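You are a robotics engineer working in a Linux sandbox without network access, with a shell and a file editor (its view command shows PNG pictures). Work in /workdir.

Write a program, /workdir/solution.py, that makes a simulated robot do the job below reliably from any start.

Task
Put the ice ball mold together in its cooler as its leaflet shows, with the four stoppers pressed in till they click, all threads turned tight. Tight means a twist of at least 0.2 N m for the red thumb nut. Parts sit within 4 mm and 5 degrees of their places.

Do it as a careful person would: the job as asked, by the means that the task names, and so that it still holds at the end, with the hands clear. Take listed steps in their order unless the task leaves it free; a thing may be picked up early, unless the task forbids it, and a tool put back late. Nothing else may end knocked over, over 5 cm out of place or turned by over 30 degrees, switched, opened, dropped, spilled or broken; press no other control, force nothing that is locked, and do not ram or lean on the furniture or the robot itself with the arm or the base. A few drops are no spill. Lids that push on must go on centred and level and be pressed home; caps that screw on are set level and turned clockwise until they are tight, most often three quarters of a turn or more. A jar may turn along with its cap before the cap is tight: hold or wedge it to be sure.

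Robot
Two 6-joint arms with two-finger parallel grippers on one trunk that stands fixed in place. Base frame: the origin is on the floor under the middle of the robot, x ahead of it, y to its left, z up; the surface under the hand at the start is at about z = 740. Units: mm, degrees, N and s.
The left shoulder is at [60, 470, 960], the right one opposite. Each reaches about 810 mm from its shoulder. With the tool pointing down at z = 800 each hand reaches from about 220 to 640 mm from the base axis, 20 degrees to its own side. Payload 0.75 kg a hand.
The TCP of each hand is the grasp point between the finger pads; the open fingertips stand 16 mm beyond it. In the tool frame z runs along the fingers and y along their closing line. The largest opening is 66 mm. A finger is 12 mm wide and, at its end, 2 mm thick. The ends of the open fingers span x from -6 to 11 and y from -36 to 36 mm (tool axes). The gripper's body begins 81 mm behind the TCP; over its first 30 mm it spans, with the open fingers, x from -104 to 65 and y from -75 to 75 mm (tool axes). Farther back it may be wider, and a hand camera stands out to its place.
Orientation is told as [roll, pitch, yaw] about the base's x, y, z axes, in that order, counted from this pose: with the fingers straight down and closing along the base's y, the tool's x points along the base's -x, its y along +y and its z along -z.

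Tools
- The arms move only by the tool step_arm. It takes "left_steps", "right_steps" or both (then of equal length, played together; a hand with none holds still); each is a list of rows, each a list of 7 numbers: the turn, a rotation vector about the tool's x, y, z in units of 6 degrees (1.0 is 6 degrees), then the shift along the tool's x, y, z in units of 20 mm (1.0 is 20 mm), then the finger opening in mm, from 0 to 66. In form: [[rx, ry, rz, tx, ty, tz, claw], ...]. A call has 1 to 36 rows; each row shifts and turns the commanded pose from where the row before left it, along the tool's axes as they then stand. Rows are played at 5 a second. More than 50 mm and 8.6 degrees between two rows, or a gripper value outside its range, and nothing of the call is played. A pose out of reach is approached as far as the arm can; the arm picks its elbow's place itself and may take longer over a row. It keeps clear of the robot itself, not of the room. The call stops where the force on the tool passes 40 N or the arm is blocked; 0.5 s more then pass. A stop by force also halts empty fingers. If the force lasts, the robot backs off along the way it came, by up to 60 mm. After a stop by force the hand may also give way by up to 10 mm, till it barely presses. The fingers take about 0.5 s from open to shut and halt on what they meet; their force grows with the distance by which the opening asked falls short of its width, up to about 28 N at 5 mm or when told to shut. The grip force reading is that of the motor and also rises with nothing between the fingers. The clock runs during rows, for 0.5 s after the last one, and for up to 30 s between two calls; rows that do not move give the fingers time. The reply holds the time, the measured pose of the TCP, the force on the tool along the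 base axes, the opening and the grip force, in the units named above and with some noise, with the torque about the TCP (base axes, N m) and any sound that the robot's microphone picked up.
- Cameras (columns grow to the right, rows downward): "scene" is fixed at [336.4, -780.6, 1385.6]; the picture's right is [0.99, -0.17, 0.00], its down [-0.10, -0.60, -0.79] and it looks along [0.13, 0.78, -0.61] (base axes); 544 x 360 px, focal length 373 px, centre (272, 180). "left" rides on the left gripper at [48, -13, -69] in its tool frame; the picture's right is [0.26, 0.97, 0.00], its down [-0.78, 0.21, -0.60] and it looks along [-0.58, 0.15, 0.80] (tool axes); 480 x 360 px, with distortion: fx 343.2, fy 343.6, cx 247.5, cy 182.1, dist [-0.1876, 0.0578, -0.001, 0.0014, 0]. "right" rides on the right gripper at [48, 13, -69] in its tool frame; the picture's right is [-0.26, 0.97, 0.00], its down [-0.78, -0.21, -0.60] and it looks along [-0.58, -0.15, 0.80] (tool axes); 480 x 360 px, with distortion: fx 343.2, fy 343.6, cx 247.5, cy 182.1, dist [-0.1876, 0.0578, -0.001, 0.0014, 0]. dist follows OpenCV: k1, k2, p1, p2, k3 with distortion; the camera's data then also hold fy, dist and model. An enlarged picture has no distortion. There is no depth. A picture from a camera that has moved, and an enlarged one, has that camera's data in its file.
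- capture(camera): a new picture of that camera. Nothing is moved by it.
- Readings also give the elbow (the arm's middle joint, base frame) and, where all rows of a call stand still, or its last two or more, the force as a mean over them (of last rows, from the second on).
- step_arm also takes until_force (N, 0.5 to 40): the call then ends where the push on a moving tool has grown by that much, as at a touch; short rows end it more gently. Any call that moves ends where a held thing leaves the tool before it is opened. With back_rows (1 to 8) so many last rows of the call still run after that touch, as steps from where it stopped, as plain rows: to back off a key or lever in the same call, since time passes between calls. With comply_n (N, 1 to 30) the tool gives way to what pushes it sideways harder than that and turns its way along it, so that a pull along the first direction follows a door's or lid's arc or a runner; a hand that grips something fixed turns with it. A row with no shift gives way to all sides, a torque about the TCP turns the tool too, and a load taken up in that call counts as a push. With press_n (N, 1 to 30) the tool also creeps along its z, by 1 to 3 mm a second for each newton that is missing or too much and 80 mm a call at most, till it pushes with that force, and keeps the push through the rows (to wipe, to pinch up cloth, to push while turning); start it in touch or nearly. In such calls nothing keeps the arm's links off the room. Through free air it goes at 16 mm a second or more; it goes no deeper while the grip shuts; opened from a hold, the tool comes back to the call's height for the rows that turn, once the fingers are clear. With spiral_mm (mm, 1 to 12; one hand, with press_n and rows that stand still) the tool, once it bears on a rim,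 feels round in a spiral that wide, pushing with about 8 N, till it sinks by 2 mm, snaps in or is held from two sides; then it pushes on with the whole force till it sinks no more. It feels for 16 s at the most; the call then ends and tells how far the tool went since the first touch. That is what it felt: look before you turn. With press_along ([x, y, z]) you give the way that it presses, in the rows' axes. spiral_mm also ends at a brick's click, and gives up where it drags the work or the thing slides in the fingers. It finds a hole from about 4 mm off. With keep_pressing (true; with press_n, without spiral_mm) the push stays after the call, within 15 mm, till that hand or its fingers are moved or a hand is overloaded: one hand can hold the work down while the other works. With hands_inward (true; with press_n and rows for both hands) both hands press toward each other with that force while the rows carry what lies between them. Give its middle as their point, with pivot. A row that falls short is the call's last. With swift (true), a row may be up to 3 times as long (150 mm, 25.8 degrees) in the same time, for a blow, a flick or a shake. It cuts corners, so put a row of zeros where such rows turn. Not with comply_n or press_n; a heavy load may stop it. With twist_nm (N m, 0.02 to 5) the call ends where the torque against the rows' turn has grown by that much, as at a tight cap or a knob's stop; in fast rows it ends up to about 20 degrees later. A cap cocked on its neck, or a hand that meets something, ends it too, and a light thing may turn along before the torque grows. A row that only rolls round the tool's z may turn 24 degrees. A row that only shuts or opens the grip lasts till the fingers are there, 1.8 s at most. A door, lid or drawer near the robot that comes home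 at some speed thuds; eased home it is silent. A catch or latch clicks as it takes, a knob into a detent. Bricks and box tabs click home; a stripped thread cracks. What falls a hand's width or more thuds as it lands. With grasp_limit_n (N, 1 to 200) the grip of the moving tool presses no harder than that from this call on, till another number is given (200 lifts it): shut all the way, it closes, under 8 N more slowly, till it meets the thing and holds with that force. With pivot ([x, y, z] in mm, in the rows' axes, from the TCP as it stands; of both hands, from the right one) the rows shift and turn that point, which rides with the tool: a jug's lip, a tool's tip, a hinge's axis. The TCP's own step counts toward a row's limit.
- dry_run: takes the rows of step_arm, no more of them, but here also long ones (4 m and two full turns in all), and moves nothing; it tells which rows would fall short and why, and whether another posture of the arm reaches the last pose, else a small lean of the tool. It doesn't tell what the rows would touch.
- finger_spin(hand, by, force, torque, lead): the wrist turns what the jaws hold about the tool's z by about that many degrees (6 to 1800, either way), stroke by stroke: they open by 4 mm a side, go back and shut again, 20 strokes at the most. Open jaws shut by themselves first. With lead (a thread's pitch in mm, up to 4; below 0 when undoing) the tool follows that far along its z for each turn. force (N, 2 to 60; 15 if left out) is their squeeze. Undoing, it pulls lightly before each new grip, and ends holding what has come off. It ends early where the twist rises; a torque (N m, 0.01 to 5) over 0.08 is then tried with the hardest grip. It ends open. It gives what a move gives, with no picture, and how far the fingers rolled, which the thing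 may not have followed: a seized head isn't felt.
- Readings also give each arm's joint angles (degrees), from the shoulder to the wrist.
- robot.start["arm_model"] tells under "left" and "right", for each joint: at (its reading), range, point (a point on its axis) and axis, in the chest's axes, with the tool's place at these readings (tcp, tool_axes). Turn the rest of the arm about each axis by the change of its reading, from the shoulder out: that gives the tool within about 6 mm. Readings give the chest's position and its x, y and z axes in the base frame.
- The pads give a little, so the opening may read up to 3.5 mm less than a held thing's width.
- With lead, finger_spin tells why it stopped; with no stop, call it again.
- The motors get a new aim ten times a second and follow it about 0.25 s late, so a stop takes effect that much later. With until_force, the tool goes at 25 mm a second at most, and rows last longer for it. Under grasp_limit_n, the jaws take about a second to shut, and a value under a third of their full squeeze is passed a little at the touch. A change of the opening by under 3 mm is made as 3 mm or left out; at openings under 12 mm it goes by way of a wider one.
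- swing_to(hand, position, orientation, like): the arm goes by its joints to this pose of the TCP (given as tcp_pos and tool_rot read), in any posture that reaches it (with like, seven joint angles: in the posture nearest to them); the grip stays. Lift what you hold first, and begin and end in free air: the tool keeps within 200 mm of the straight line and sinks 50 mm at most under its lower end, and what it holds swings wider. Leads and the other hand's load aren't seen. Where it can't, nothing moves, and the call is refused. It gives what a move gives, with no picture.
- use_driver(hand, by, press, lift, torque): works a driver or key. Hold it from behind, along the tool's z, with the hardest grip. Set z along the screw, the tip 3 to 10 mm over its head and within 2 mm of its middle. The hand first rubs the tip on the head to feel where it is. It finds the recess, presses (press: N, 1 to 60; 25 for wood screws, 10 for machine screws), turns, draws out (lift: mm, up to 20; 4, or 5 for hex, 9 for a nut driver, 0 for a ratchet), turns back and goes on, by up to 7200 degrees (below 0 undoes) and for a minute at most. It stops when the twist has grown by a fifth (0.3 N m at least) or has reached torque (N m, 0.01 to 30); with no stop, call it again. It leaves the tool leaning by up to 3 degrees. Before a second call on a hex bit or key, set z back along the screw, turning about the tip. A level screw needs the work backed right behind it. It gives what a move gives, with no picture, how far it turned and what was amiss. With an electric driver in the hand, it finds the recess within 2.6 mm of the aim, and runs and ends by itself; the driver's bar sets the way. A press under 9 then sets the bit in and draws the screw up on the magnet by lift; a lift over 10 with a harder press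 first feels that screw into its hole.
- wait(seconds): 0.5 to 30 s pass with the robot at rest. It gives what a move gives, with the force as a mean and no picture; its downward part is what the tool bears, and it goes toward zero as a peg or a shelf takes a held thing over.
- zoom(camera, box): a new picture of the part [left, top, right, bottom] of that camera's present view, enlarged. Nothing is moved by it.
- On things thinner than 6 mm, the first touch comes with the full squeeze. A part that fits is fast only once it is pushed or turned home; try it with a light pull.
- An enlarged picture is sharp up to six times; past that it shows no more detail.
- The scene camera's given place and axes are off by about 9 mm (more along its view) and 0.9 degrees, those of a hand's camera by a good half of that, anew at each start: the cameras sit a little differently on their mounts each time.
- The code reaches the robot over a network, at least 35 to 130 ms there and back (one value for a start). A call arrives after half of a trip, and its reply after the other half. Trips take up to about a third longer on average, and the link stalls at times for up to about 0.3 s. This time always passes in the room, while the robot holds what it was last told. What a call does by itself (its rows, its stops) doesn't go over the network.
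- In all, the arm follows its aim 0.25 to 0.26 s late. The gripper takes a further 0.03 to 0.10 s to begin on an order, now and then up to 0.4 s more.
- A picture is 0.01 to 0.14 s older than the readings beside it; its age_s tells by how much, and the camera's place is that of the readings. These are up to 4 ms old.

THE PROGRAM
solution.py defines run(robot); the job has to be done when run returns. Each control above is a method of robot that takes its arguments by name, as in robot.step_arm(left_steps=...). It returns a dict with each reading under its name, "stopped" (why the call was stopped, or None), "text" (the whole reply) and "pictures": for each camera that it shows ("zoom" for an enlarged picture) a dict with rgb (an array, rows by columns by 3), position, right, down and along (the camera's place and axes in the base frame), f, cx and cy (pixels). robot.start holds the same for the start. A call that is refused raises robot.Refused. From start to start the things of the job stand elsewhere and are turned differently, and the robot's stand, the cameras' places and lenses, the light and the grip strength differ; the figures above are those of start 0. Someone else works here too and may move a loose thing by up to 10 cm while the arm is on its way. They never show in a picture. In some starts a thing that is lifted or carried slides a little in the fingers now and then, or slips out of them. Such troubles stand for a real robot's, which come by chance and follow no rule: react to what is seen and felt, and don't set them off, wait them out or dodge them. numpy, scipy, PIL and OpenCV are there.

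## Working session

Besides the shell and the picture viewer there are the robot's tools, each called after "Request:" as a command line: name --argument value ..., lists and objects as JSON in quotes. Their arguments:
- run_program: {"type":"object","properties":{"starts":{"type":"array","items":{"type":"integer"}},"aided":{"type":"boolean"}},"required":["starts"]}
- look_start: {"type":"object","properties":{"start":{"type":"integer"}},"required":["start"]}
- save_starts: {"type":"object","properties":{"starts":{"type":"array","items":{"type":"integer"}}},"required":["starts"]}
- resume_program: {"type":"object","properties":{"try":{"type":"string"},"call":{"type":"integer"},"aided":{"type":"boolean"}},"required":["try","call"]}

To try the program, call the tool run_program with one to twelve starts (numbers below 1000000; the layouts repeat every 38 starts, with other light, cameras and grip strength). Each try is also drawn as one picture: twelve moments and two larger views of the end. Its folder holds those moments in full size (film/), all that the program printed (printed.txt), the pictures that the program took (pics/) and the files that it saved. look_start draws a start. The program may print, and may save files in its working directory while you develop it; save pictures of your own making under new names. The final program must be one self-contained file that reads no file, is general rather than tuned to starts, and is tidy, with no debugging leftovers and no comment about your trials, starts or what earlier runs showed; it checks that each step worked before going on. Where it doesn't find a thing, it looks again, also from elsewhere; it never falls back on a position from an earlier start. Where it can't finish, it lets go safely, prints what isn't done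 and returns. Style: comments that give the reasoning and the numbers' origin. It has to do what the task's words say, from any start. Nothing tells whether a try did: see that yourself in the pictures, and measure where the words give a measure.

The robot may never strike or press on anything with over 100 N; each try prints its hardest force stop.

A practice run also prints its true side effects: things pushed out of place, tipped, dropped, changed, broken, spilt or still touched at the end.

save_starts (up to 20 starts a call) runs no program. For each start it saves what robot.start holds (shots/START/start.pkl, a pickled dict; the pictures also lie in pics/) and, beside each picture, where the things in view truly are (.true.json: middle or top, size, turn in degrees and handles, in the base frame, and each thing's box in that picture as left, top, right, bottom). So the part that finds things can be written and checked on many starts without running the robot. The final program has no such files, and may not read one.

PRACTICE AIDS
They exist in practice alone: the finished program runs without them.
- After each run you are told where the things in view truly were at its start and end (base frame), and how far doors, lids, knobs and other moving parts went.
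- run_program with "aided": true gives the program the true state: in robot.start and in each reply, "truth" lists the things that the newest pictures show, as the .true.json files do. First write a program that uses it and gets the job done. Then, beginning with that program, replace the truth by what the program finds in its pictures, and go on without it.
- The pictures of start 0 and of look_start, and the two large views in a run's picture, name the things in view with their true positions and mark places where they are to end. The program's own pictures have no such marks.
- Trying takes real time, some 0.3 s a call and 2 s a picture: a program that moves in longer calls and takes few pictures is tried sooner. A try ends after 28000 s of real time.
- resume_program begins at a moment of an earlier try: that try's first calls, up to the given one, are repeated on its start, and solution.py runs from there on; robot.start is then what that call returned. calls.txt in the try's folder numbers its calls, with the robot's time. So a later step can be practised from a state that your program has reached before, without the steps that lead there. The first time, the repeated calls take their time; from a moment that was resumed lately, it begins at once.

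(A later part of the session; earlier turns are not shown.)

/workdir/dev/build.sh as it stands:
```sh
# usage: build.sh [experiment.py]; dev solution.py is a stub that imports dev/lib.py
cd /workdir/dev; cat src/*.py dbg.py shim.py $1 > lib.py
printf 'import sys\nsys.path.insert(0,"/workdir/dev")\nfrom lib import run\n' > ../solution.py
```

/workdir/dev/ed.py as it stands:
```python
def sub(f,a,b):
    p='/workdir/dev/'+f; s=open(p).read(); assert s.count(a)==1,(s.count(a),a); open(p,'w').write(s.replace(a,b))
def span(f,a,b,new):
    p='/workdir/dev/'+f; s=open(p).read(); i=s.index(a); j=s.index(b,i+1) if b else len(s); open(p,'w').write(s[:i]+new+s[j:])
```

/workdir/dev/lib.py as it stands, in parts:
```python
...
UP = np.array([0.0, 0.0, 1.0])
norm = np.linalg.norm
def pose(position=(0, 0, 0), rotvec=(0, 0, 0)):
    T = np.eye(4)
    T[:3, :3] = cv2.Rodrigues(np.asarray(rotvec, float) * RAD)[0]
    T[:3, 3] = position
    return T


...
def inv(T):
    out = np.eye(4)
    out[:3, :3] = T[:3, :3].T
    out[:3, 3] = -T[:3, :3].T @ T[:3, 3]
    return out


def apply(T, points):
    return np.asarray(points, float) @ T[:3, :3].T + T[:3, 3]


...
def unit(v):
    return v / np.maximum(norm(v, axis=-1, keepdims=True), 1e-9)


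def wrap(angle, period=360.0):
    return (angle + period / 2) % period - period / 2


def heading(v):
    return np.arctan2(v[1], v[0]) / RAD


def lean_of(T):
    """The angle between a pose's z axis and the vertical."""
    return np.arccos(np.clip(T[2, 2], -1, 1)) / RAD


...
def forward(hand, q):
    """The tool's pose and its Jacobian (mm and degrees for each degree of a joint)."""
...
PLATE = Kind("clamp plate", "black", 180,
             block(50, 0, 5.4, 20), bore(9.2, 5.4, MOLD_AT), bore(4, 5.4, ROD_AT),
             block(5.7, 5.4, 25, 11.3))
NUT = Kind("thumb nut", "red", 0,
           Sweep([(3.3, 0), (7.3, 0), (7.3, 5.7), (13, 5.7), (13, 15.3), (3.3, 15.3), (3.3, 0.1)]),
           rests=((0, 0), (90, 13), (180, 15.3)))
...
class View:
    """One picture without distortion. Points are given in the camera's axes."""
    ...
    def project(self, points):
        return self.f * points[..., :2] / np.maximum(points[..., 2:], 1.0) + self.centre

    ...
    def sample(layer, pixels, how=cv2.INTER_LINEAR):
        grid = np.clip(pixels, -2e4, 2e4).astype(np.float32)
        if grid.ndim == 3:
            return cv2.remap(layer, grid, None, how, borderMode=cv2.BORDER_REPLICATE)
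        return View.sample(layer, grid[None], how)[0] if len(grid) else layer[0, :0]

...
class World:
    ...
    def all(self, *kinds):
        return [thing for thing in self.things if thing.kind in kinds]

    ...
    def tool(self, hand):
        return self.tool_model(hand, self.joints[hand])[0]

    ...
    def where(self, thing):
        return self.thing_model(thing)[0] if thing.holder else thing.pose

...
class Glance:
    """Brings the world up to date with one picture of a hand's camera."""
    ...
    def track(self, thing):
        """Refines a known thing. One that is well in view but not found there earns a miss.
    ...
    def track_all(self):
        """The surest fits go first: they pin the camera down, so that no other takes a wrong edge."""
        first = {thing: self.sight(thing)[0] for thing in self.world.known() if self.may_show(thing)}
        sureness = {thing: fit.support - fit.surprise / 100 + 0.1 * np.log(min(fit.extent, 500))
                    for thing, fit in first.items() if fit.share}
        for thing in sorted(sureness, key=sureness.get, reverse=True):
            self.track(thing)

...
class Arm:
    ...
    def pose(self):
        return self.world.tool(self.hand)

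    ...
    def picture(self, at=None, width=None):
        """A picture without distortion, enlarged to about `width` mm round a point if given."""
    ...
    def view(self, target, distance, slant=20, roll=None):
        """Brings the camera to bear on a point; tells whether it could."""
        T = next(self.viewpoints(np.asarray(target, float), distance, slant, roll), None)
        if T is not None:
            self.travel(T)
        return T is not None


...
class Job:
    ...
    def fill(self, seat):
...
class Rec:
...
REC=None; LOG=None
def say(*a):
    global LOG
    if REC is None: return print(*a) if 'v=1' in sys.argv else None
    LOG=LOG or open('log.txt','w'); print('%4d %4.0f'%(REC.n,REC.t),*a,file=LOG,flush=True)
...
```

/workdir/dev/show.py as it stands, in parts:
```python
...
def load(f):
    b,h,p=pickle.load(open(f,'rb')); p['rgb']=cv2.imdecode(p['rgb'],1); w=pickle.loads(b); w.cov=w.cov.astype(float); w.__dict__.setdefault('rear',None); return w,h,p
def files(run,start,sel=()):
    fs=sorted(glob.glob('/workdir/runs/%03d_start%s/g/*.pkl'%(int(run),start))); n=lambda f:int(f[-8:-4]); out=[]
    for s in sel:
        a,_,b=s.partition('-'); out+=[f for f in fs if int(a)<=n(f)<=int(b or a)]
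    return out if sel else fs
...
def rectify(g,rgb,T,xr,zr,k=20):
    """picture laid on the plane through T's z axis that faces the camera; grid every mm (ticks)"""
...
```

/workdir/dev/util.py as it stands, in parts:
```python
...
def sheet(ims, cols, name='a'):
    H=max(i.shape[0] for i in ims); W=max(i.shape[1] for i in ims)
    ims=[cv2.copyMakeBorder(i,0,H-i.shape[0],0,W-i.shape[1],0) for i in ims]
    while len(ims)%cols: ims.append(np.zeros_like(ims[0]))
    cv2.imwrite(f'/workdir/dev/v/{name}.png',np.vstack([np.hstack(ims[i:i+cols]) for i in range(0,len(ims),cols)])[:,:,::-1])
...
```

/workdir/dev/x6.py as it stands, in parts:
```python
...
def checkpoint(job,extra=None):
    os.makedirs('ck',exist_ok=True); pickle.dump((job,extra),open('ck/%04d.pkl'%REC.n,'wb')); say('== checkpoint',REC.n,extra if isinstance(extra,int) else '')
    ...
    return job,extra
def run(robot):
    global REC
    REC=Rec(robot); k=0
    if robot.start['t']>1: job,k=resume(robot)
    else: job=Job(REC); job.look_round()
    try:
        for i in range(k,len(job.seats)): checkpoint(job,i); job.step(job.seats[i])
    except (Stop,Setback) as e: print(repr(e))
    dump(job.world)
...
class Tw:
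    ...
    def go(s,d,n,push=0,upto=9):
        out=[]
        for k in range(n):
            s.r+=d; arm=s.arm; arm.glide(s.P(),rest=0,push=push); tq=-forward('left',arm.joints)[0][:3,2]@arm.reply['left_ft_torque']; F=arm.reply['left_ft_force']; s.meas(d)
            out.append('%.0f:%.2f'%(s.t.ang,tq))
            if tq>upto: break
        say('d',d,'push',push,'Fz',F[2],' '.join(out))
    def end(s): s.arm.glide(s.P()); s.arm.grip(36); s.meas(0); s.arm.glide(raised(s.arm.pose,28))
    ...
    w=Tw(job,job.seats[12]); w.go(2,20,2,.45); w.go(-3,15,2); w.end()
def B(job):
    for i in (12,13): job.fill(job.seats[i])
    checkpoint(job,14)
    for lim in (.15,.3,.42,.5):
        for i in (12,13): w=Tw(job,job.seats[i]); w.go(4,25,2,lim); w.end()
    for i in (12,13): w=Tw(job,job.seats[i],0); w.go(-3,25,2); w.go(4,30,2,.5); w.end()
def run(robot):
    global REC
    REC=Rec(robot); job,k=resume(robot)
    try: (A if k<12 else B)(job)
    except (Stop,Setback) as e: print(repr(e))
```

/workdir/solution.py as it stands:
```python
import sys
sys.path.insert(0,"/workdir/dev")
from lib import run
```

Request:
resume_program --try "024_start1" --call 137

```text
start 1: the program ran to its end; ended at 496 s after 285 calls; force stops 0; side effects: none; picture: runs/029_start1/film.png
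truly, at the start (base frame, mm): mold cooler middle [427.0, 87.0, 768.0], turned -89.0 degrees; water pan middle [386.0, -117.0, 763.0], turned -89.0 degrees; mold carrier middle [550.0, -114.0, 789.0], turned -89.0 degrees; blue mold cup middle [388.0, 430.0, 766.0], turned -89.0 degrees; white mold dome middle [468.0, 431.0, 770.0], turned -89.0 degrees; blue mold cup middle [389.0, 363.0, 766.0], turned -89.0 degrees; white mold dome middle [469.0, 364.0, 770.0], turned -89.0 degrees; blue mold cup middle [390.0, 296.0, 766.0], turned -89.0 degrees; white mold dome middle [470.0, 297.0, 770.0], turned -89.0 degrees; blue mold cup middle [392.0, 229.0, 766.0], turned -89.0 degrees; white mold dome middle [472.0, 230.0, 770.0], turned -89.0 degrees; clamp plate middle [369.0, -307.0, 761.0], turned -89.0 degrees; cooler hood middle [541.0, -304.0, 808.0], turned -89.0 degrees; orange stopper middle [548.0, 444.0, 761.0], turned -89.0 degrees; orange stopper middle [549.0, 402.0, 761.0], turned -89.0 degrees; orange stopper middle [549.0, 360.0, 761.0], turned -89.0 degrees
truly, at the end (base frame, mm): mold cooler middle [337.0, 62.0, 768.0], turned -91.0 degrees; water pan middle [338.0, 62.0, 765.0], turned -1.0 degrees; mold carrier middle [338.0, 61.0, 821.0], turned -1.0 degrees; blue mold cup middle [388.0, 430.0, 766.0], turned -89.0 degrees; white mold dome middle [468.0, 431.0, 770.0], turned -89.0 degrees; blue mold cup middle [389.0, 363.0, 766.0], turned -89.0 degrees; white mold dome middle [469.0, 364.0, 770.0], turned -89.0 degrees; blue mold cup middle [390.0, 296.0, 766.0], turned -89.0 degrees; white mold dome middle [470.0, 297.0, 770.0], turned -89.0 degrees; blue mold cup middle [392.0, 229.0, 766.0], turned -89.0 degrees; white mold dome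 middle [472.0, 230.0, 770.0], turned -89.0 degrees; clamp plate middle [369.0, -307.0, 761.0], turned -89.0 degrees; cooler hood middle [541.0, -304.0, 808.0], turned -89.0 degrees; orange stopper middle [548.0, 444.0, 761.0], turned -89.0 degrees; orange stopper middle [549.0, 402.0, 761.0], turned -89.0 degrees; orange stopper middle [549.0, 360.0, 761.0], turned -89.0 degrees
```

Request:
resume_program --try "024_start1" --call 410

```text
start 1: the program ran to its end; ended at 1336 s after 825 calls; force stops 0; side effects: none; picture: runs/030_start1/film.png
truly, at the start (base frame, mm): mold cooler middle [427.0, 87.0, 768.0], turned -89.0 degrees; water pan middle [386.0, -117.0, 763.0], turned -89.0 degrees; mold carrier middle [550.0, -114.0, 789.0], turned -89.0 degrees; blue mold cup middle [388.0, 430.0, 766.0], turned -89.0 degrees; white mold dome middle [468.0, 431.0, 770.0], turned -89.0 degrees; blue mold cup middle [389.0, 363.0, 766.0], turned -89.0 degrees; white mold dome middle [469.0, 364.0, 770.0], turned -89.0 degrees; blue mold cup middle [390.0, 296.0, 766.0], turned -89.0 degrees; white mold dome middle [470.0, 297.0, 770.0], turned -89.0 degrees; blue mold cup middle [392.0, 229.0, 766.0], turned -89.0 degrees; white mold dome middle [472.0, 230.0, 770.0], turned -89.0 degrees; clamp plate middle [369.0, -307.0, 761.0], turned -89.0 degrees; cooler hood middle [541.0, -304.0, 808.0], turned -89.0 degrees; orange stopper middle [548.0, 444.0, 761.0], turned -89.0 degrees; orange stopper middle [549.0, 402.0, 761.0], turned -89.0 degrees; orange stopper middle [549.0, 360.0, 761.0], turned -89.0 degrees
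truly, at the end (base frame, mm): mold cooler middle [336.0, 63.0, 768.0], turned -91.0 degrees; mold carrier middle [336.0, 63.0, 821.0], turned -2.0 degrees; blue mold cup middle [368.0, 29.0, 799.0], turned 53.0 degrees; white mold dome middle [304.0, 98.0, 832.0], turned -2.0 degrees; blue mold cup middle [371.0, 97.0, 799.0], turned -60.0 degrees; white mold dome middle [369.0, 29.0, 832.0], turned 73.0 degrees; blue mold cup middle [304.0, 98.0, 799.0], turned -36.0 degrees; white mold dome middle [371.0, 96.0, 832.0], turned 76.0 degrees; blue mold cup middle [300.0, 30.0, 799.0], turned -164.0 degrees; white mold dome middle [301.0, 30.0, 832.0], turned -121.0 degrees; clamp plate middle [337.0, 64.0, 854.0], turned -2.0 degrees; cooler hood middle [541.0, -304.0, 808.0], turned -89.0 degrees; orange stopper middle [548.0, 444.0, 761.0], turned -89.0 degrees; orange stopper middle [549.0, 402.0, 761.0], turned -89.0 degrees; orange stopper middle [549.0, 360.0, 761.0], turned -89.0 degrees; orange stopper middle [550.0, 318.0, 761.0], turned -89.0 degrees
```

```bash
cd /workdir && for r in 029 030; do echo $r; grep "spun\|plan" runs/${r}_start1/log.txt | cut -c11- | awk '{gsub(/\[/," "); printf "%s ", $4}'; grep -v "sees\|miss\|rests" runs/${r}_start1/log.txt | sed -n '/checkpoint/,$p' | cut -c11-; done
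```

```text
029
left 5.62 4.66 3.85 2.92 2.17 1.27 0.51 == checkpoint 224 14
== gripped 6.9
d 4 push 2 Fz 1.1 2:-0.02 8:0.03 11:0.03 16:0.03 20:0.01 24:0.03 27:0.03 32:0.02 35:0.06 39:0.01 44:0.02 46:0.11 50:0.15 54:0.19 55:0.12 56:0.23 59:0.29
d -4 push 2 Fz 8.1 59:-0.24 54:-0.21 50:-0.20 45:-0.09 41:-0.10 37:-0.10 33:-0.12 29:-0.06 25:-0.06 21:-0.08
d 4 push 25 Fz 21.4 24:0.04 28:0.01 32:0.02 36:0.03 40:0.05 44:0.02 47:0.08 51:0.11 54:0.23 57:0.26
d -4 push 25 Fz 24.1 57:-0.19 53:-0.20 49:-0.16 45:-0.08 41:-0.08 37:-0.13 33:-0.07 28:-0.09 25:-0.10 20:-0.09
d 4 push -3 Fz -1.3 17:0.04 13:0.06 16:0.03 12:0.02 8:0.07 7:0.07 13:0.15 20:0.17 24:0.20 27:0.31
== gripped 37.5
d 2 push 2 Fz 0.8 43:0.07 43:0.24 45:0.29 46:0.31 47:0.32 49:0.28 51:0.35 52:0.37 54:0.41 56:0.39 59:0.37 59:0.44 59:0.49
d -3 push 2 Fz 6.7 59:-0.03 58:-0.25 57:-0.37 55:-0.30 52:-0.41 48:-0.37 45:-0.32 40:-0.28 38:-0.26 31:-0.18 28:-0.15 24:-0.11 21:-0.14 17:-0.08 15:-0.06
030
left 5.12 4.35 3.53 2.64 1.87 1.13 0.25 left 5.21 4.21 3.78 2.82 1.8 1.1 0.32 == checkpoint 595 14
== gripped 0.7
d 4 push 2 Fz 4.1 6:0.03 10:0.04 14:0.08 18:0.06 22:0.03 26:0.10 30:0.03 34:0.12 39:0.06 42:0.01 46:0.03 50:0.04 54:0.03 58:0.09 62:0.04 67:0.06 70:0.07 74:0.06 78:0.08 82:0.06 86:0.09 90:0.11 95:0.09 98:0.05 102:0.07
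== gripped -0.7
d 4 push 2 Fz 0.7 4:0.03 7:0.08 11:0.09 15:0.07 19:0.06 23:0.08 27:0.08 30:0.10 34:0.08 38:0.14 42:0.12 45:0.16
== gripped 100.8
d 4 push 2 Fz 8.8 104:0.21 112:0.19 117:0.11 121:0.18 126:0.11 130:0.08 134:0.07 139:0.05 142:0.07 146:0.03 150:0.09 154:0.06 158:0.06 162:0.03 166:0.07 170:0.07 174:0.04 179:0.07 182:0.05 186:0.04 191:0.04 194:0.04 199:0.01 202:0.03 206:0.02
== gripped 47.0
d 4 push 2 Fz 2.2 50:0.21 55:-0.02 59:0.05 62:0.09 67:0.01 71:0.09 75:-0.01 79:-0.02 83:0.03 86:0.02 91:0.04 95:-0.01 98:0.01 103:-0.02 107:0.03 110:0.02 114:0.04 119:0.00 123:0.07 127:0.07 131:0.03 134:0.05 139:0.04 142:0.00 146:0.01
== gripped 205.9
d 4 push 2 Fz 1.0 205:0.50
== gripped 151.9
d 4 push 2 Fz 2.5 156:0.07 159:0.12 159:0.37 159:0.49
== gripped 208.0
d 4 push 2 Fz 4.5 213:0.17 220:0.11 225:0.00 229:0.04 232:0.08 237:0.02 241:0.01 245:0.07 249:0.09 254:0.06 258:0.07 261:-0.00 265:0.07 269:0.06 273:0.09 277:0.10 281:0.07 285:0.06 290:0.06 293:0.12 296:0.13 300:0.19 305:0.07 309:0.04 313:0.02
== gripped 159.2
d 4 push 2 Fz -0.3 162:0.17 163:0.13 166:0.13 169:0.10 171:0.21 172:0.27 175:0.34 176:0.40 176:0.43 176:0.37 177:0.41 178:0.25 178:0.17 178:0.15 178:0.33 178:0.41 177:0.44 183:0.16 187:0.11 191:0.19 192:0.42 197:0.12 200:0.28 205:0.07 209:0.10
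== gripped 313.8
d -3 push 2 Fz 4.8 311:-0.09 307:-0.08 304:-0.08 301:-0.06 299:-0.07 295:-0.06 292:-0.03 290:-0.04 287:-0.04 284:-0.09 280:-0.08 278:-0.08 274:-0.08 271:-0.03 269:-0.06 265:-0.08 263:-0.09 260:-0.11 257:-0.10 253:-0.10 251:-0.09 248:-0.10 245:-0.06 242:-0.08 238:-0.11
d 4 push 2 Fz 1.5 242:0.07 246:0.10 250:0.04 254:0.02 258:0.06 261:0.04 265:0.17 269:0.20 273:0.24 275:0.42 280:0.07 285:0.09 289:0.11 292:0.05 297:0.07 301:0.04 305:0.06 309:0.06 312:0.09 317:0.11 320:0.07 325:0.02 327:0.29 327:0.49 327:0.43 327:0.42 327:0.33 327:0.28 327:0.17 327:0.29
== gripped 209.0
d -3 push 2 Fz 4.9 206:-0.09 204:-0.17 202:-0.06 199:-0.04 196:-0.03 193:-0.06 190:-0.07 187:-0.06 187:-0.21 183:-0.08 180:-0.08 177:-0.12 174:-0.10 171:-0.11 169:-0.10 165:-0.09 163:-0.10 160:-0.11 157:-0.12 154:-0.09 151:-0.08 148:-0.09 145:-0.07 142:-0.11 138:-0.09
d 4 push 2 Fz 4.4 142:-0.02 146:0.02 150:0.00 154:0.01 158:0.03 162:0.06 166:0.06 170:0.04 174:0.07 177:0.24 180:0.31 185:0.05 189:0.04 193:0.04 197:0.01 201:0.10 205:0.09 208:0.10 211:0.17 215:0.31 218:0.40 223:0.16 227:0.08 231:0.06 235:-0.01 239:0.00 243:0.03 244:0.43 244:0.36 244:0.39
```

```bash
cd /workdir && grep "rests\|heard\|step_arm" runs/030_start1/log.txt | cut -c1-120; grep -c . runs/030_start1/calls.txt; grep -il "crack" runs/0[23]*/*.txt; cd dev; export OMP_NUM_THREADS=1 OPENBLAS_NUM_THREADS=1; python - <<'EOF'
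from show import *
import re
ns=[int(l.split()[0]) for l in open('/workdir/runs/030_start1/log.txt') if 'rests' in l]
for n in ns:
    f=files(30,1,[str(n)])[0]; w,h,p=load(f); g=Glance(w,h,p); g.track_all()
    print(n,[round(float(t.pose[2,3]),2) for t in w.all(CARRIER,PLATE,DOME,NUT)],[round(float(lean_of(t.pose)),1) for t in w.all(PLATE)])
EOF
```

```text
 441  651 rests [-0.44  0.49  5.94  0.02  0.42  0.  ]
 444  655 rests [-0.4   0.49  5.89  0.01  0.21  0.  ]
 537  791 rests [-0.05  0.22  5.92  0.13  0.23 -0.  ]
 540  795 rests [ 0.02  0.35  5.93  0.17  0.16 -0.  ]
 598  891 rests [-0.28 -0.38  0.22  0.01  0.15  0.  ]
 664  937 rests [-0.62 -0.15  0.03  0.03  0.15 -0.  ]
 703  967 rests [-0.03 -0.38 -0.08 -0.05  0.22  0.  ]
 765 1010 rests [-0.07  0.09 -0.01  0.03 -0.06  0.  ]
 826 1054 rests [-0.03 -0.18 -0.19 -0.    0.18  0.  ]
 840 1068 rests [ 0.03  0.11 -0.26  0.11 -0.13  0.  ]
 862 1087 rests [-0.04  0.15 -0.35  0.08  0.28  0.  ]
 924 1130 rests [-0.05  0.11 -0.24  0.19 -0.23  0.  ]
 989 1178 rests [ 0.05  0.19 -0.25  0.2   0.01  0.  ]
1113 1255 rests [ 0.    0.04 -0.19 -0.04  0.03 -0.  ]
1235
441 [780.12, 841.42, 810.11, 810.11, 810.16, 810.08, 747.59, 852.46] [0.1]
444 [780.12, 841.44, 810.11, 810.11, 810.16, 810.08, 747.61, 852.41] [0.1]
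537 [780.12, 841.46, 810.15, 810.05, 810.16, 810.08, 852.45, 846.83] [0.1]
540 [780.13, 841.45, 810.15, 810.05, 810.16, 810.09, 852.45, 846.83] [0.1]
598 [780.13, 841.46, 810.15, 810.05, 810.16, 810.09, 846.81, 846.75] [0.1]
664 [780.13, 841.45, 810.15, 810.05, 810.16, 810.08, 846.56, 846.13] [0.1]
703 [780.13, 841.47, 810.16, 810.05, 810.16, 810.09, 846.46, 846.45] [0.2]
765 [780.13, 841.45, 810.16, 810.05, 810.16, 810.09, 846.52, 845.97] [0.2]
826 [780.13, 841.37, 810.14, 810.01, 810.13, 810.07, 846.41, 846.34] [0.2]
840 [780.13, 841.36, 810.14, 810.01, 810.13, 810.07, 846.27, 846.24] [0.2]
862 [780.13, 841.35, 810.13, 810.0, 810.13, 810.07, 846.39, 846.18] [0.2]
924 [780.13, 841.35, 810.13, 810.0, 810.12, 810.07, 846.29, 845.77] [0.2]
989 [780.14, 841.31, 810.13, 809.98, 810.11, 810.06, 846.28, 846.29] [0.2]
1113 [780.15, 841.3, 810.13, 809.98, 810.11, 810.07, 846.36, 845.59] [0.2]
```

```bash
cd /workdir/dev; export OMP_NUM_THREADS=1 OPENBLAS_NUM_THREADS=1; grep rests ../runs/029_start1/log.txt | cut -c1-60; cat > t11.py <<'EOF'
from show import *
ims=[]
for a in sys.argv[1:]:
    r,n,i=a.split(':'); f=files(r,1,[n])[0]; w,h,p=load(f); g=Glance(w,h,p); g.track_all()
    t=sorted([t for t in w.all(NUT) if t.pose[2,3]>800],key=lambda t:-t.pose[0,3])[int(i)]
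    im,el=rectify(g,p['rgb'],pose(t.pose[:3,3]),(-15,15),(-8,26),15); cv2.putText(im,a+h[0]+' %.0f'%el,(3,14),0,.5,(255,255,0)); ims.append(im)
sheet(ims,3)
EOF
python t11.py 29:226:0 29:$(grep rests ../runs/029_start1/log.txt | tail -1 | awk '{print $1-1}'):0 30:597:0 30:702:0 30:825:0 30:988:0
```

```text
 166  274 rests [-0.28 -0.06  6.26 -0.28  0.67 -0.  ]
 169  278 rests [-0.21 -0.1   6.32 -0.11  0.51 -0.  ]
 227  374 rests [-0.15 -0.1   0.41 -0.18  0.21  0.  ]
 355  453 rests [ 0.2  -0.02  0.11 -0.34 -0.02 -0.  ]
```

View /workdir/dev/v/a.png

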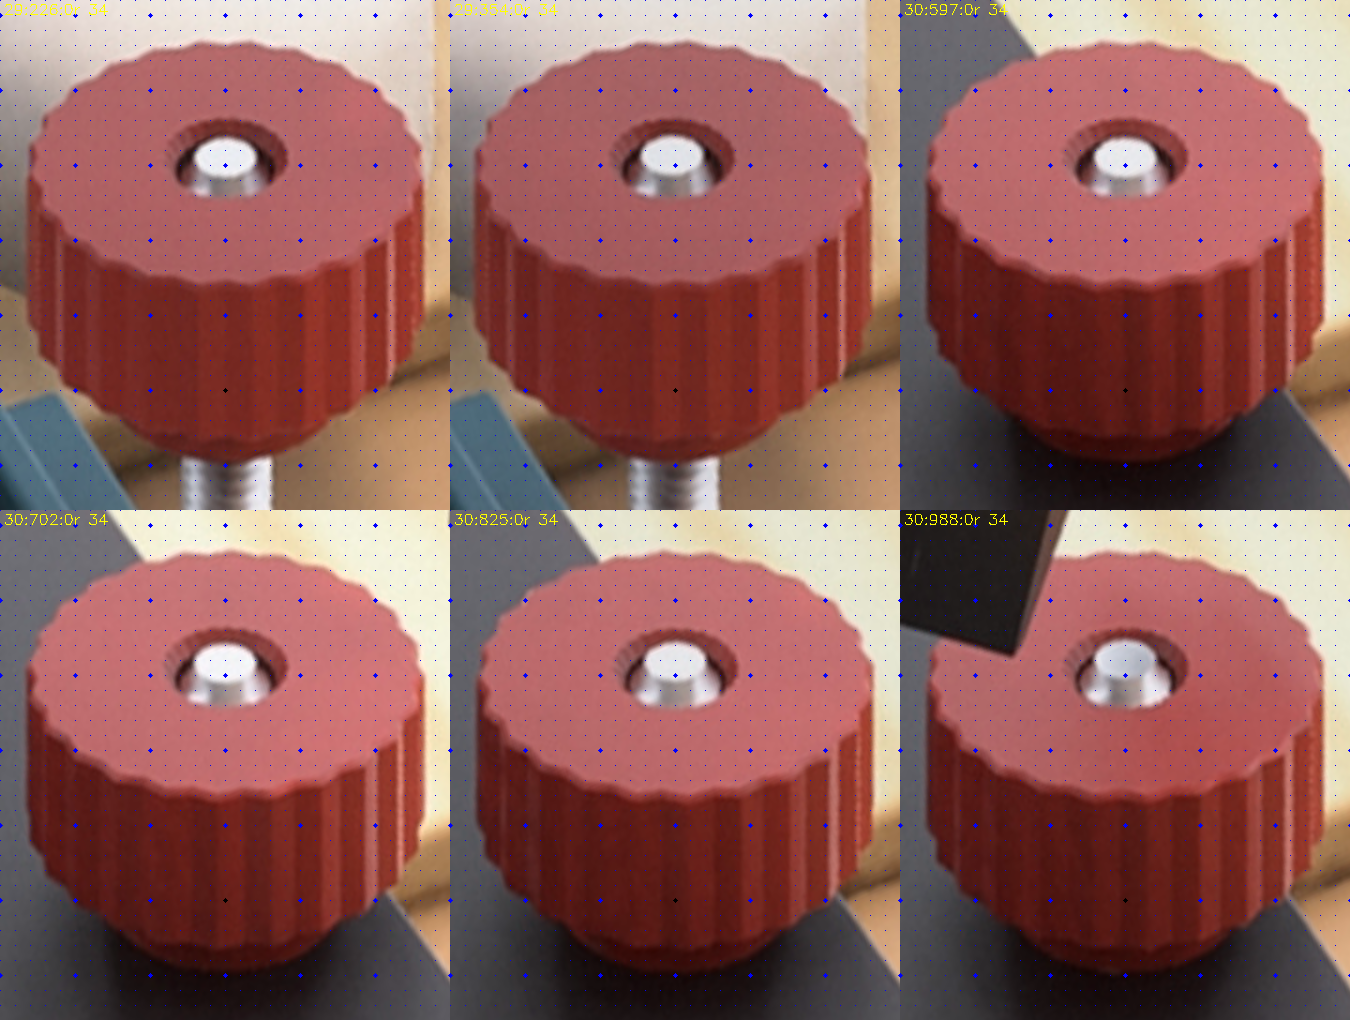

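```bash
cd /workdir/dev; export OMP_NUM_THREADS=1 OPENBLAS_NUM_THREADS=1; cat >> dbg.py <<'EOF'
def tipdepth(g,t):
    """height of the rod's far top edge over the bore's near rim, in the vertical plane through the axis"""
    T=pose(g.world.where(t)[:3,3]); eye=apply(inv(T),g.camera[:3,3])-UP*15; side=unit(np.cross(UP,eye)); xs=np.linspace(-.6,.6,7); zs=np.arange(5,26,.01)
    im=View.sample(g.view.image,g.view.project(apply(inv(g.camera)@T,xs[None,:,None]*side+zs[:,None,None]*UP)),cv2.INTER_CUBIC).mean(1); k=eye[2]/norm(eye[:2])
    G=np.gradient(cv2.GaussianBlur(im[:,1:2],(1,0),0,sigmaY=8)[:,0])
    def edge(z,s):
        m=abs(zs-z)<1.1; v=np.clip(s*G[m]-.5*(s*G[m]).max(),0,None); return (v*zs[m]).sum()/v.sum()
    return edge(15.6+2.05*k,-1)-2.05*k-(edge(15-4.1*k,1)+4.1*k)
EOF
sh build.sh x6.py; cat > t12.py <<'EOF'
from show import *
import re
for r in sys.argv[1:]:
  print('run',r)
  for l in open('/workdir/runs/%03d_start1/log.txt'%int(r)):
    if ' push ' in l and ' d ' in l:
        n=int(l.split()[0]); P=re.findall(r'(-?\d+):(-?[\d.]+)',l); out=[]
        for k,(a,tq) in enumerate(P):
            if k%2 and len(P)>6: continue
            w,h,p=load(files(r,1,[str(n-2*(len(P)-1-k))])[0]); g=Glance(w,h,p); t=min(w.all(NUT),key=lambda t:norm(t.pose[:3,3]-w.tool(h)[:3,3])); g.track(t)
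            out.append('%s:%d/%d'%(a,100*float(tq),100*tipdepth(g,t)))
        print(' '.join(out))
EOF
python t12.py 29 30 | grep -v "^$" | head -22
```

```text
run 29
2:-2/54 11:3/53 20:1/-15 27:3/59 35:6/60 44:2/-12 50:15/-21 55:12/-17 59:28/-17
59:-24/-21 50:-20/-18 41:-10/-30 33:-12/32 25:-6/60
24:4/-3 32:2/20 40:5/-19 47:8/-15 54:23/-14
57:-19/-5 49:-16/-13 41:-8/-12 33:-7/-12 25:-10/55/workdir/dev/lib.py:1956: RuntimeWarning: invalid value encountered in scalar divide
  m=abs(zs-z)<1.1; v=np.clip(s*G[m]-.5*(s*G[m]).max(),0,None); return (v*zs[m]).sum()/v.sum()
Traceback (most recent call last):
  File "/workdir/dev/t12.py", line 11, in <module>
    out.append('%s:%d/%d'%(a,100*float(tq),100*tipdepth(g,t)))
               ~~~~~~~~~~^~~~~~~~~~~~~~~~~~~~~~~~~~~~~~~~~~~~
ValueError: cannot convert float NaN to integer
```

```bash
cd /workdir/dev && python - <<'EOF'
from ed import *
span('x6.py','def B(job):','def run(robot):\n    global REC\n    REC=Rec(robot); job,k=resume','''def B(job):
    for i in (12,13): job.fill(job.seats[i])
    checkpoint(job,14); R=job.arms[0]; w=job.world; c=w.all(PLATE)[0].pose[:3,3].copy()
    spots=[(job.seats[i].thing.pose[:3,3]+UP*8,30) for i in (12,13)]+[(c+(34,-50,-15),70)]
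    def shots():
        for p,wd in spots: R.picture(p,wd)
        say('shots')
    for k in range(7):
        for i in (12,13):
            w_=Tw(job,job.seats[i],-60); w_.go(5.5,18,2); w_.end()
        shots()
    for i in (12,13): w_=Tw(job,job.seats[i],30); w_.go(-5,14,2); w_.end()
''')
EOF
sh build.sh x6.py; python -c "import lib"
```

```text
(no output)
```

Request:
resume_program --try "024_start1" --call 410

```text
start 1: the program ran to its end; ended at 1511 s after 979 calls; force stops 0; side effects: none; picture: runs/031_start1/film.png
truly, at the start (base frame, mm): mold cooler middle [427.0, 87.0, 768.0], turned -89.0 degrees; water pan middle [386.0, -117.0, 763.0], turned -89.0 degrees; mold carrier middle [550.0, -114.0, 789.0], turned -89.0 degrees; blue mold cup middle [388.0, 430.0, 766.0], turned -89.0 degrees; white mold dome middle [468.0, 431.0, 770.0], turned -89.0 degrees; blue mold cup middle [389.0, 363.0, 766.0], turned -89.0 degrees; white mold dome middle [469.0, 364.0, 770.0], turned -89.0 degrees; blue mold cup middle [390.0, 296.0, 766.0], turned -89.0 degrees; white mold dome middle [470.0, 297.0, 770.0], turned -89.0 degrees; blue mold cup middle [392.0, 229.0, 766.0], turned -89.0 degrees; white mold dome middle [472.0, 230.0, 770.0], turned -89.0 degrees; clamp plate middle [369.0, -307.0, 761.0], turned -89.0 degrees; cooler hood middle [541.0, -304.0, 808.0], turned -89.0 degrees; orange stopper middle [548.0, 444.0, 761.0], turned -89.0 degrees; orange stopper middle [549.0, 402.0, 761.0], turned -89.0 degrees; orange stopper middle [549.0, 360.0, 761.0], turned -89.0 degrees
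truly, at the end (base frame, mm): mold cooler middle [337.0, 62.0, 768.0], turned -92.0 degrees; mold carrier middle [337.0, 62.0, 821.0], turned -1.0 degrees; blue mold cup middle [369.0, 28.0, 799.0], turned 54.0 degrees; white mold dome middle [303.0, 96.0, 832.0], turned -2.0 degrees; blue mold cup middle [371.0, 96.0, 799.0], turned -60.0 degrees; white mold dome middle [369.0, 28.0, 832.0], turned 73.0 degrees; blue mold cup middle [304.0, 97.0, 799.0], turned -35.0 degrees; white mold dome middle [371.0, 95.0, 832.0], turned 77.0 degrees; blue mold cup middle [301.0, 29.0, 799.0], turned -164.0 degrees; white mold dome middle [301.0, 29.0, 832.0], turned -120.0 degrees; clamp plate middle [336.0, 62.0, 854.0], turned -2.0 degrees; cooler hood middle [541.0, -304.0, 808.0], turned -89.0 degrees; orange stopper middle [548.0, 444.0, 761.0], turned -89.0 degrees; orange stopper middle [549.0, 402.0, 761.0], turned -89.0 degrees; orange stopper middle [549.0, 360.0, 761.0], turned -89.0 degrees; orange stopper middle [550.0, 318.0, 761.0], turned -89.0 degrees
```

```bash
cd /workdir && for r in 031; do echo $r; grep "spun\|plan" runs/${r}_start1/log.txt | cut -c11- | awk '{gsub(/\[/," "); printf "%s ", $4}'; grep -v "sees\|miss\|gripped" runs/${r}_start1/log.txt | sed -n '/checkpoint/,$p' | sed 's/d 5.5 push 2//; s/:0\./:/g'; done
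```

```text
031
left 5.02 4.39 3.46 2.64 1.82 1.01 0.07 left 5.19 4.42 3.68 2.67 1.72 1.13 0.19  593  888 == checkpoint 593 14
 596  892 rests [-0.17 -0.21  0.14 -0.04  0.15 -0.  ]
 638  919  Fz 6.9 4:08 10:08 16:06 21:04 27:05 32:07 37:02 43:-0.03 49:05 54:01 59:05 65:06 70:07 76:02 81:05 88:01 93:03 98:06
 645  928 rests [-0.11  0.1  -0.19  0.04  0.13 -0.  ]
 687  957  Fz 3.3 5:-0.00 10:05 16:07 21:07 26:05 32:04 37:07 43:05 48:04 54:03 59:08 65:06 70:08 76:07 81:06 87:05 92:05 98:02
 694  962 shots
 697  967 rests [ 0.08 -0.35 -0.09  0.12 -0.09  0.  ]
 740  995  Fz 5.7 108:07 113:07 118:08 125:01 130:07 135:11 141:03 146:05 152:03 157:07 162:04 167:14 173:04 179:06 184:01 189:09 195:04 200:03
 747 1004 rests [-0.13  0.09  0.01  0.14 -0.14  0.  ]
 787 1030  Fz 7.0 108:-0.02 113:01 118:01 124:01 129:01 135:05 140:01 145:03 151:06 156:07 161:07 167:02 172:11 178:05 184:07 189:03 194:06 200:06
 794 1035 shots
 797 1040 rests [ 0.08  0.06 -0.37  0.05  0.08  0.  ]
 838 1068  Fz 6.2 205:31 213:05 219:07 225:10 230:07 236:12 242:07 248:04 253:08 258:-0.00 264:07 269:04 275:00 280:10 286:10 291:05 297:02 302:08
 845 1076 rests [-0.03  0.16 -0.01  0.28  0.06 -0.  ]
 888 1107  Fz 6.0 205:23 205:18 206:17 210:22 215:03 218:31 220:34 225:33 229:31 232:15 238:04 243:03 248:04 254:14 260:09 265:07 271:04 276:07
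 895 1112 shots
 898 1117 rests [ 0.09  0.13 -0.49  0.14  0.24  0.  ]
 942 1149  Fz 5.3 305:56 312:05 317:05 323:01 326:45 326:29 325:27 325:21 325:34 325:54 325:40 325:34 325:22 324:30 324:43 324:48 324:37 323:23
 949 1158 rests [-0.    0.15 -0.17  0.29  0.02  0.  ]
 990 1189  Fz 3.7 282:24 289:00 294:07 300:10 305:06 310:07 316:09 322:06 326:21 326:53 326:32 326:24 325:15 325:30 325:45 324:45 324:36 324:16
 997 1194 shots
1000 1199 rests [ 0.16  0.34 -0.63  0.04  0.22  0.  ]
1043 1231  Fz -0.3 327:32 327:23 327:23 327:47 326:44 326:42 326:28 325:14 326:30 325:49 325:42 325:33 324:22 325:21 324:46 324:47 324:37 323:26
1050 1240 rests [-0.01  0.2  -0.21  0.29  0.17 -0.  ]
1093 1273  Fz 8.3 329:17 328:15 328:23 328:47 328:49 327:30 327:18 327:19 327:44 326:68 326:58 325:26 325:40 325:21 324:29 324:40 324:34 324:39
1100 1278 shots
1103 1283 rests [ 0.18  0.37 -0.62  0.08  0.22  0.  ]
1147 1315  Fz 8.7 328:23 327:24 327:27 327:46 327:47 326:34 326:25 326:17 326:31 325:55 325:42 324:31 325:24 325:22 324:44 324:47 324:34 323:24
1154 1324 rests [ 0.01  0.1  -0.26  0.21  0.16  0.  ]
1195 1356  Fz -0.2 329:28 328:16 328:26 329:44 328:49 328:28 327:18 327:19 327:37 327:49 326:40 326:26 326:16 326:22 326:49 326:50 326:41 325:17
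1202 1360 shots
1205 1366 rests [ 0.21  0.39 -0.71  0.26  0.17  0.  ]
1250 1399  Fz 7.5 328:29 328:22 328:17 328:37 328:53 327:38 327:28 326:15 326:28 326:51 326:42 326:34 326:28 325:21 325:46 325:51 325:33 325:28
1257 1408 rests [ 0.11  0.21 -0.23  0.38  0.08  0.  ]
1300 1441  Fz 3.1 330:27 328:23 329:18 329:44 328:47 328:34 327:14 328:14 327:32 327:47 327:38 327:29 326:17 326:22 326:47 326:46 325:37 325:21
1307 1446 shots
1310 1449 rests [ 0.19  0.69 -0.7   0.17  0.17 -0.  ]
1343 1471 d -5 push 2 Fz 9.2 321:-0.06 316:-0.04 311:-0.11 306:-0.06 301:-0.02 296:-0.04 291:-0.07 286:-0.09 281:-0.07 276:-0.05 271:-0.08 266:-0.08 261:-0.09 256:-0.10
1350 1480 rests [ 0.39  0.25 -0.3   0.22 -0.    0.  ]
1385 1506 d -5 push 2 Fz 0.7 323:-0.30 324:-0.16 324:-0.17 324:-0.38 323:-0.44 324:-0.38 324:-0.30 324:-0.22 324:-0.16 321:-0.06 317:-0.13 312:-0.10 306:-0.08 302:-0.07
```

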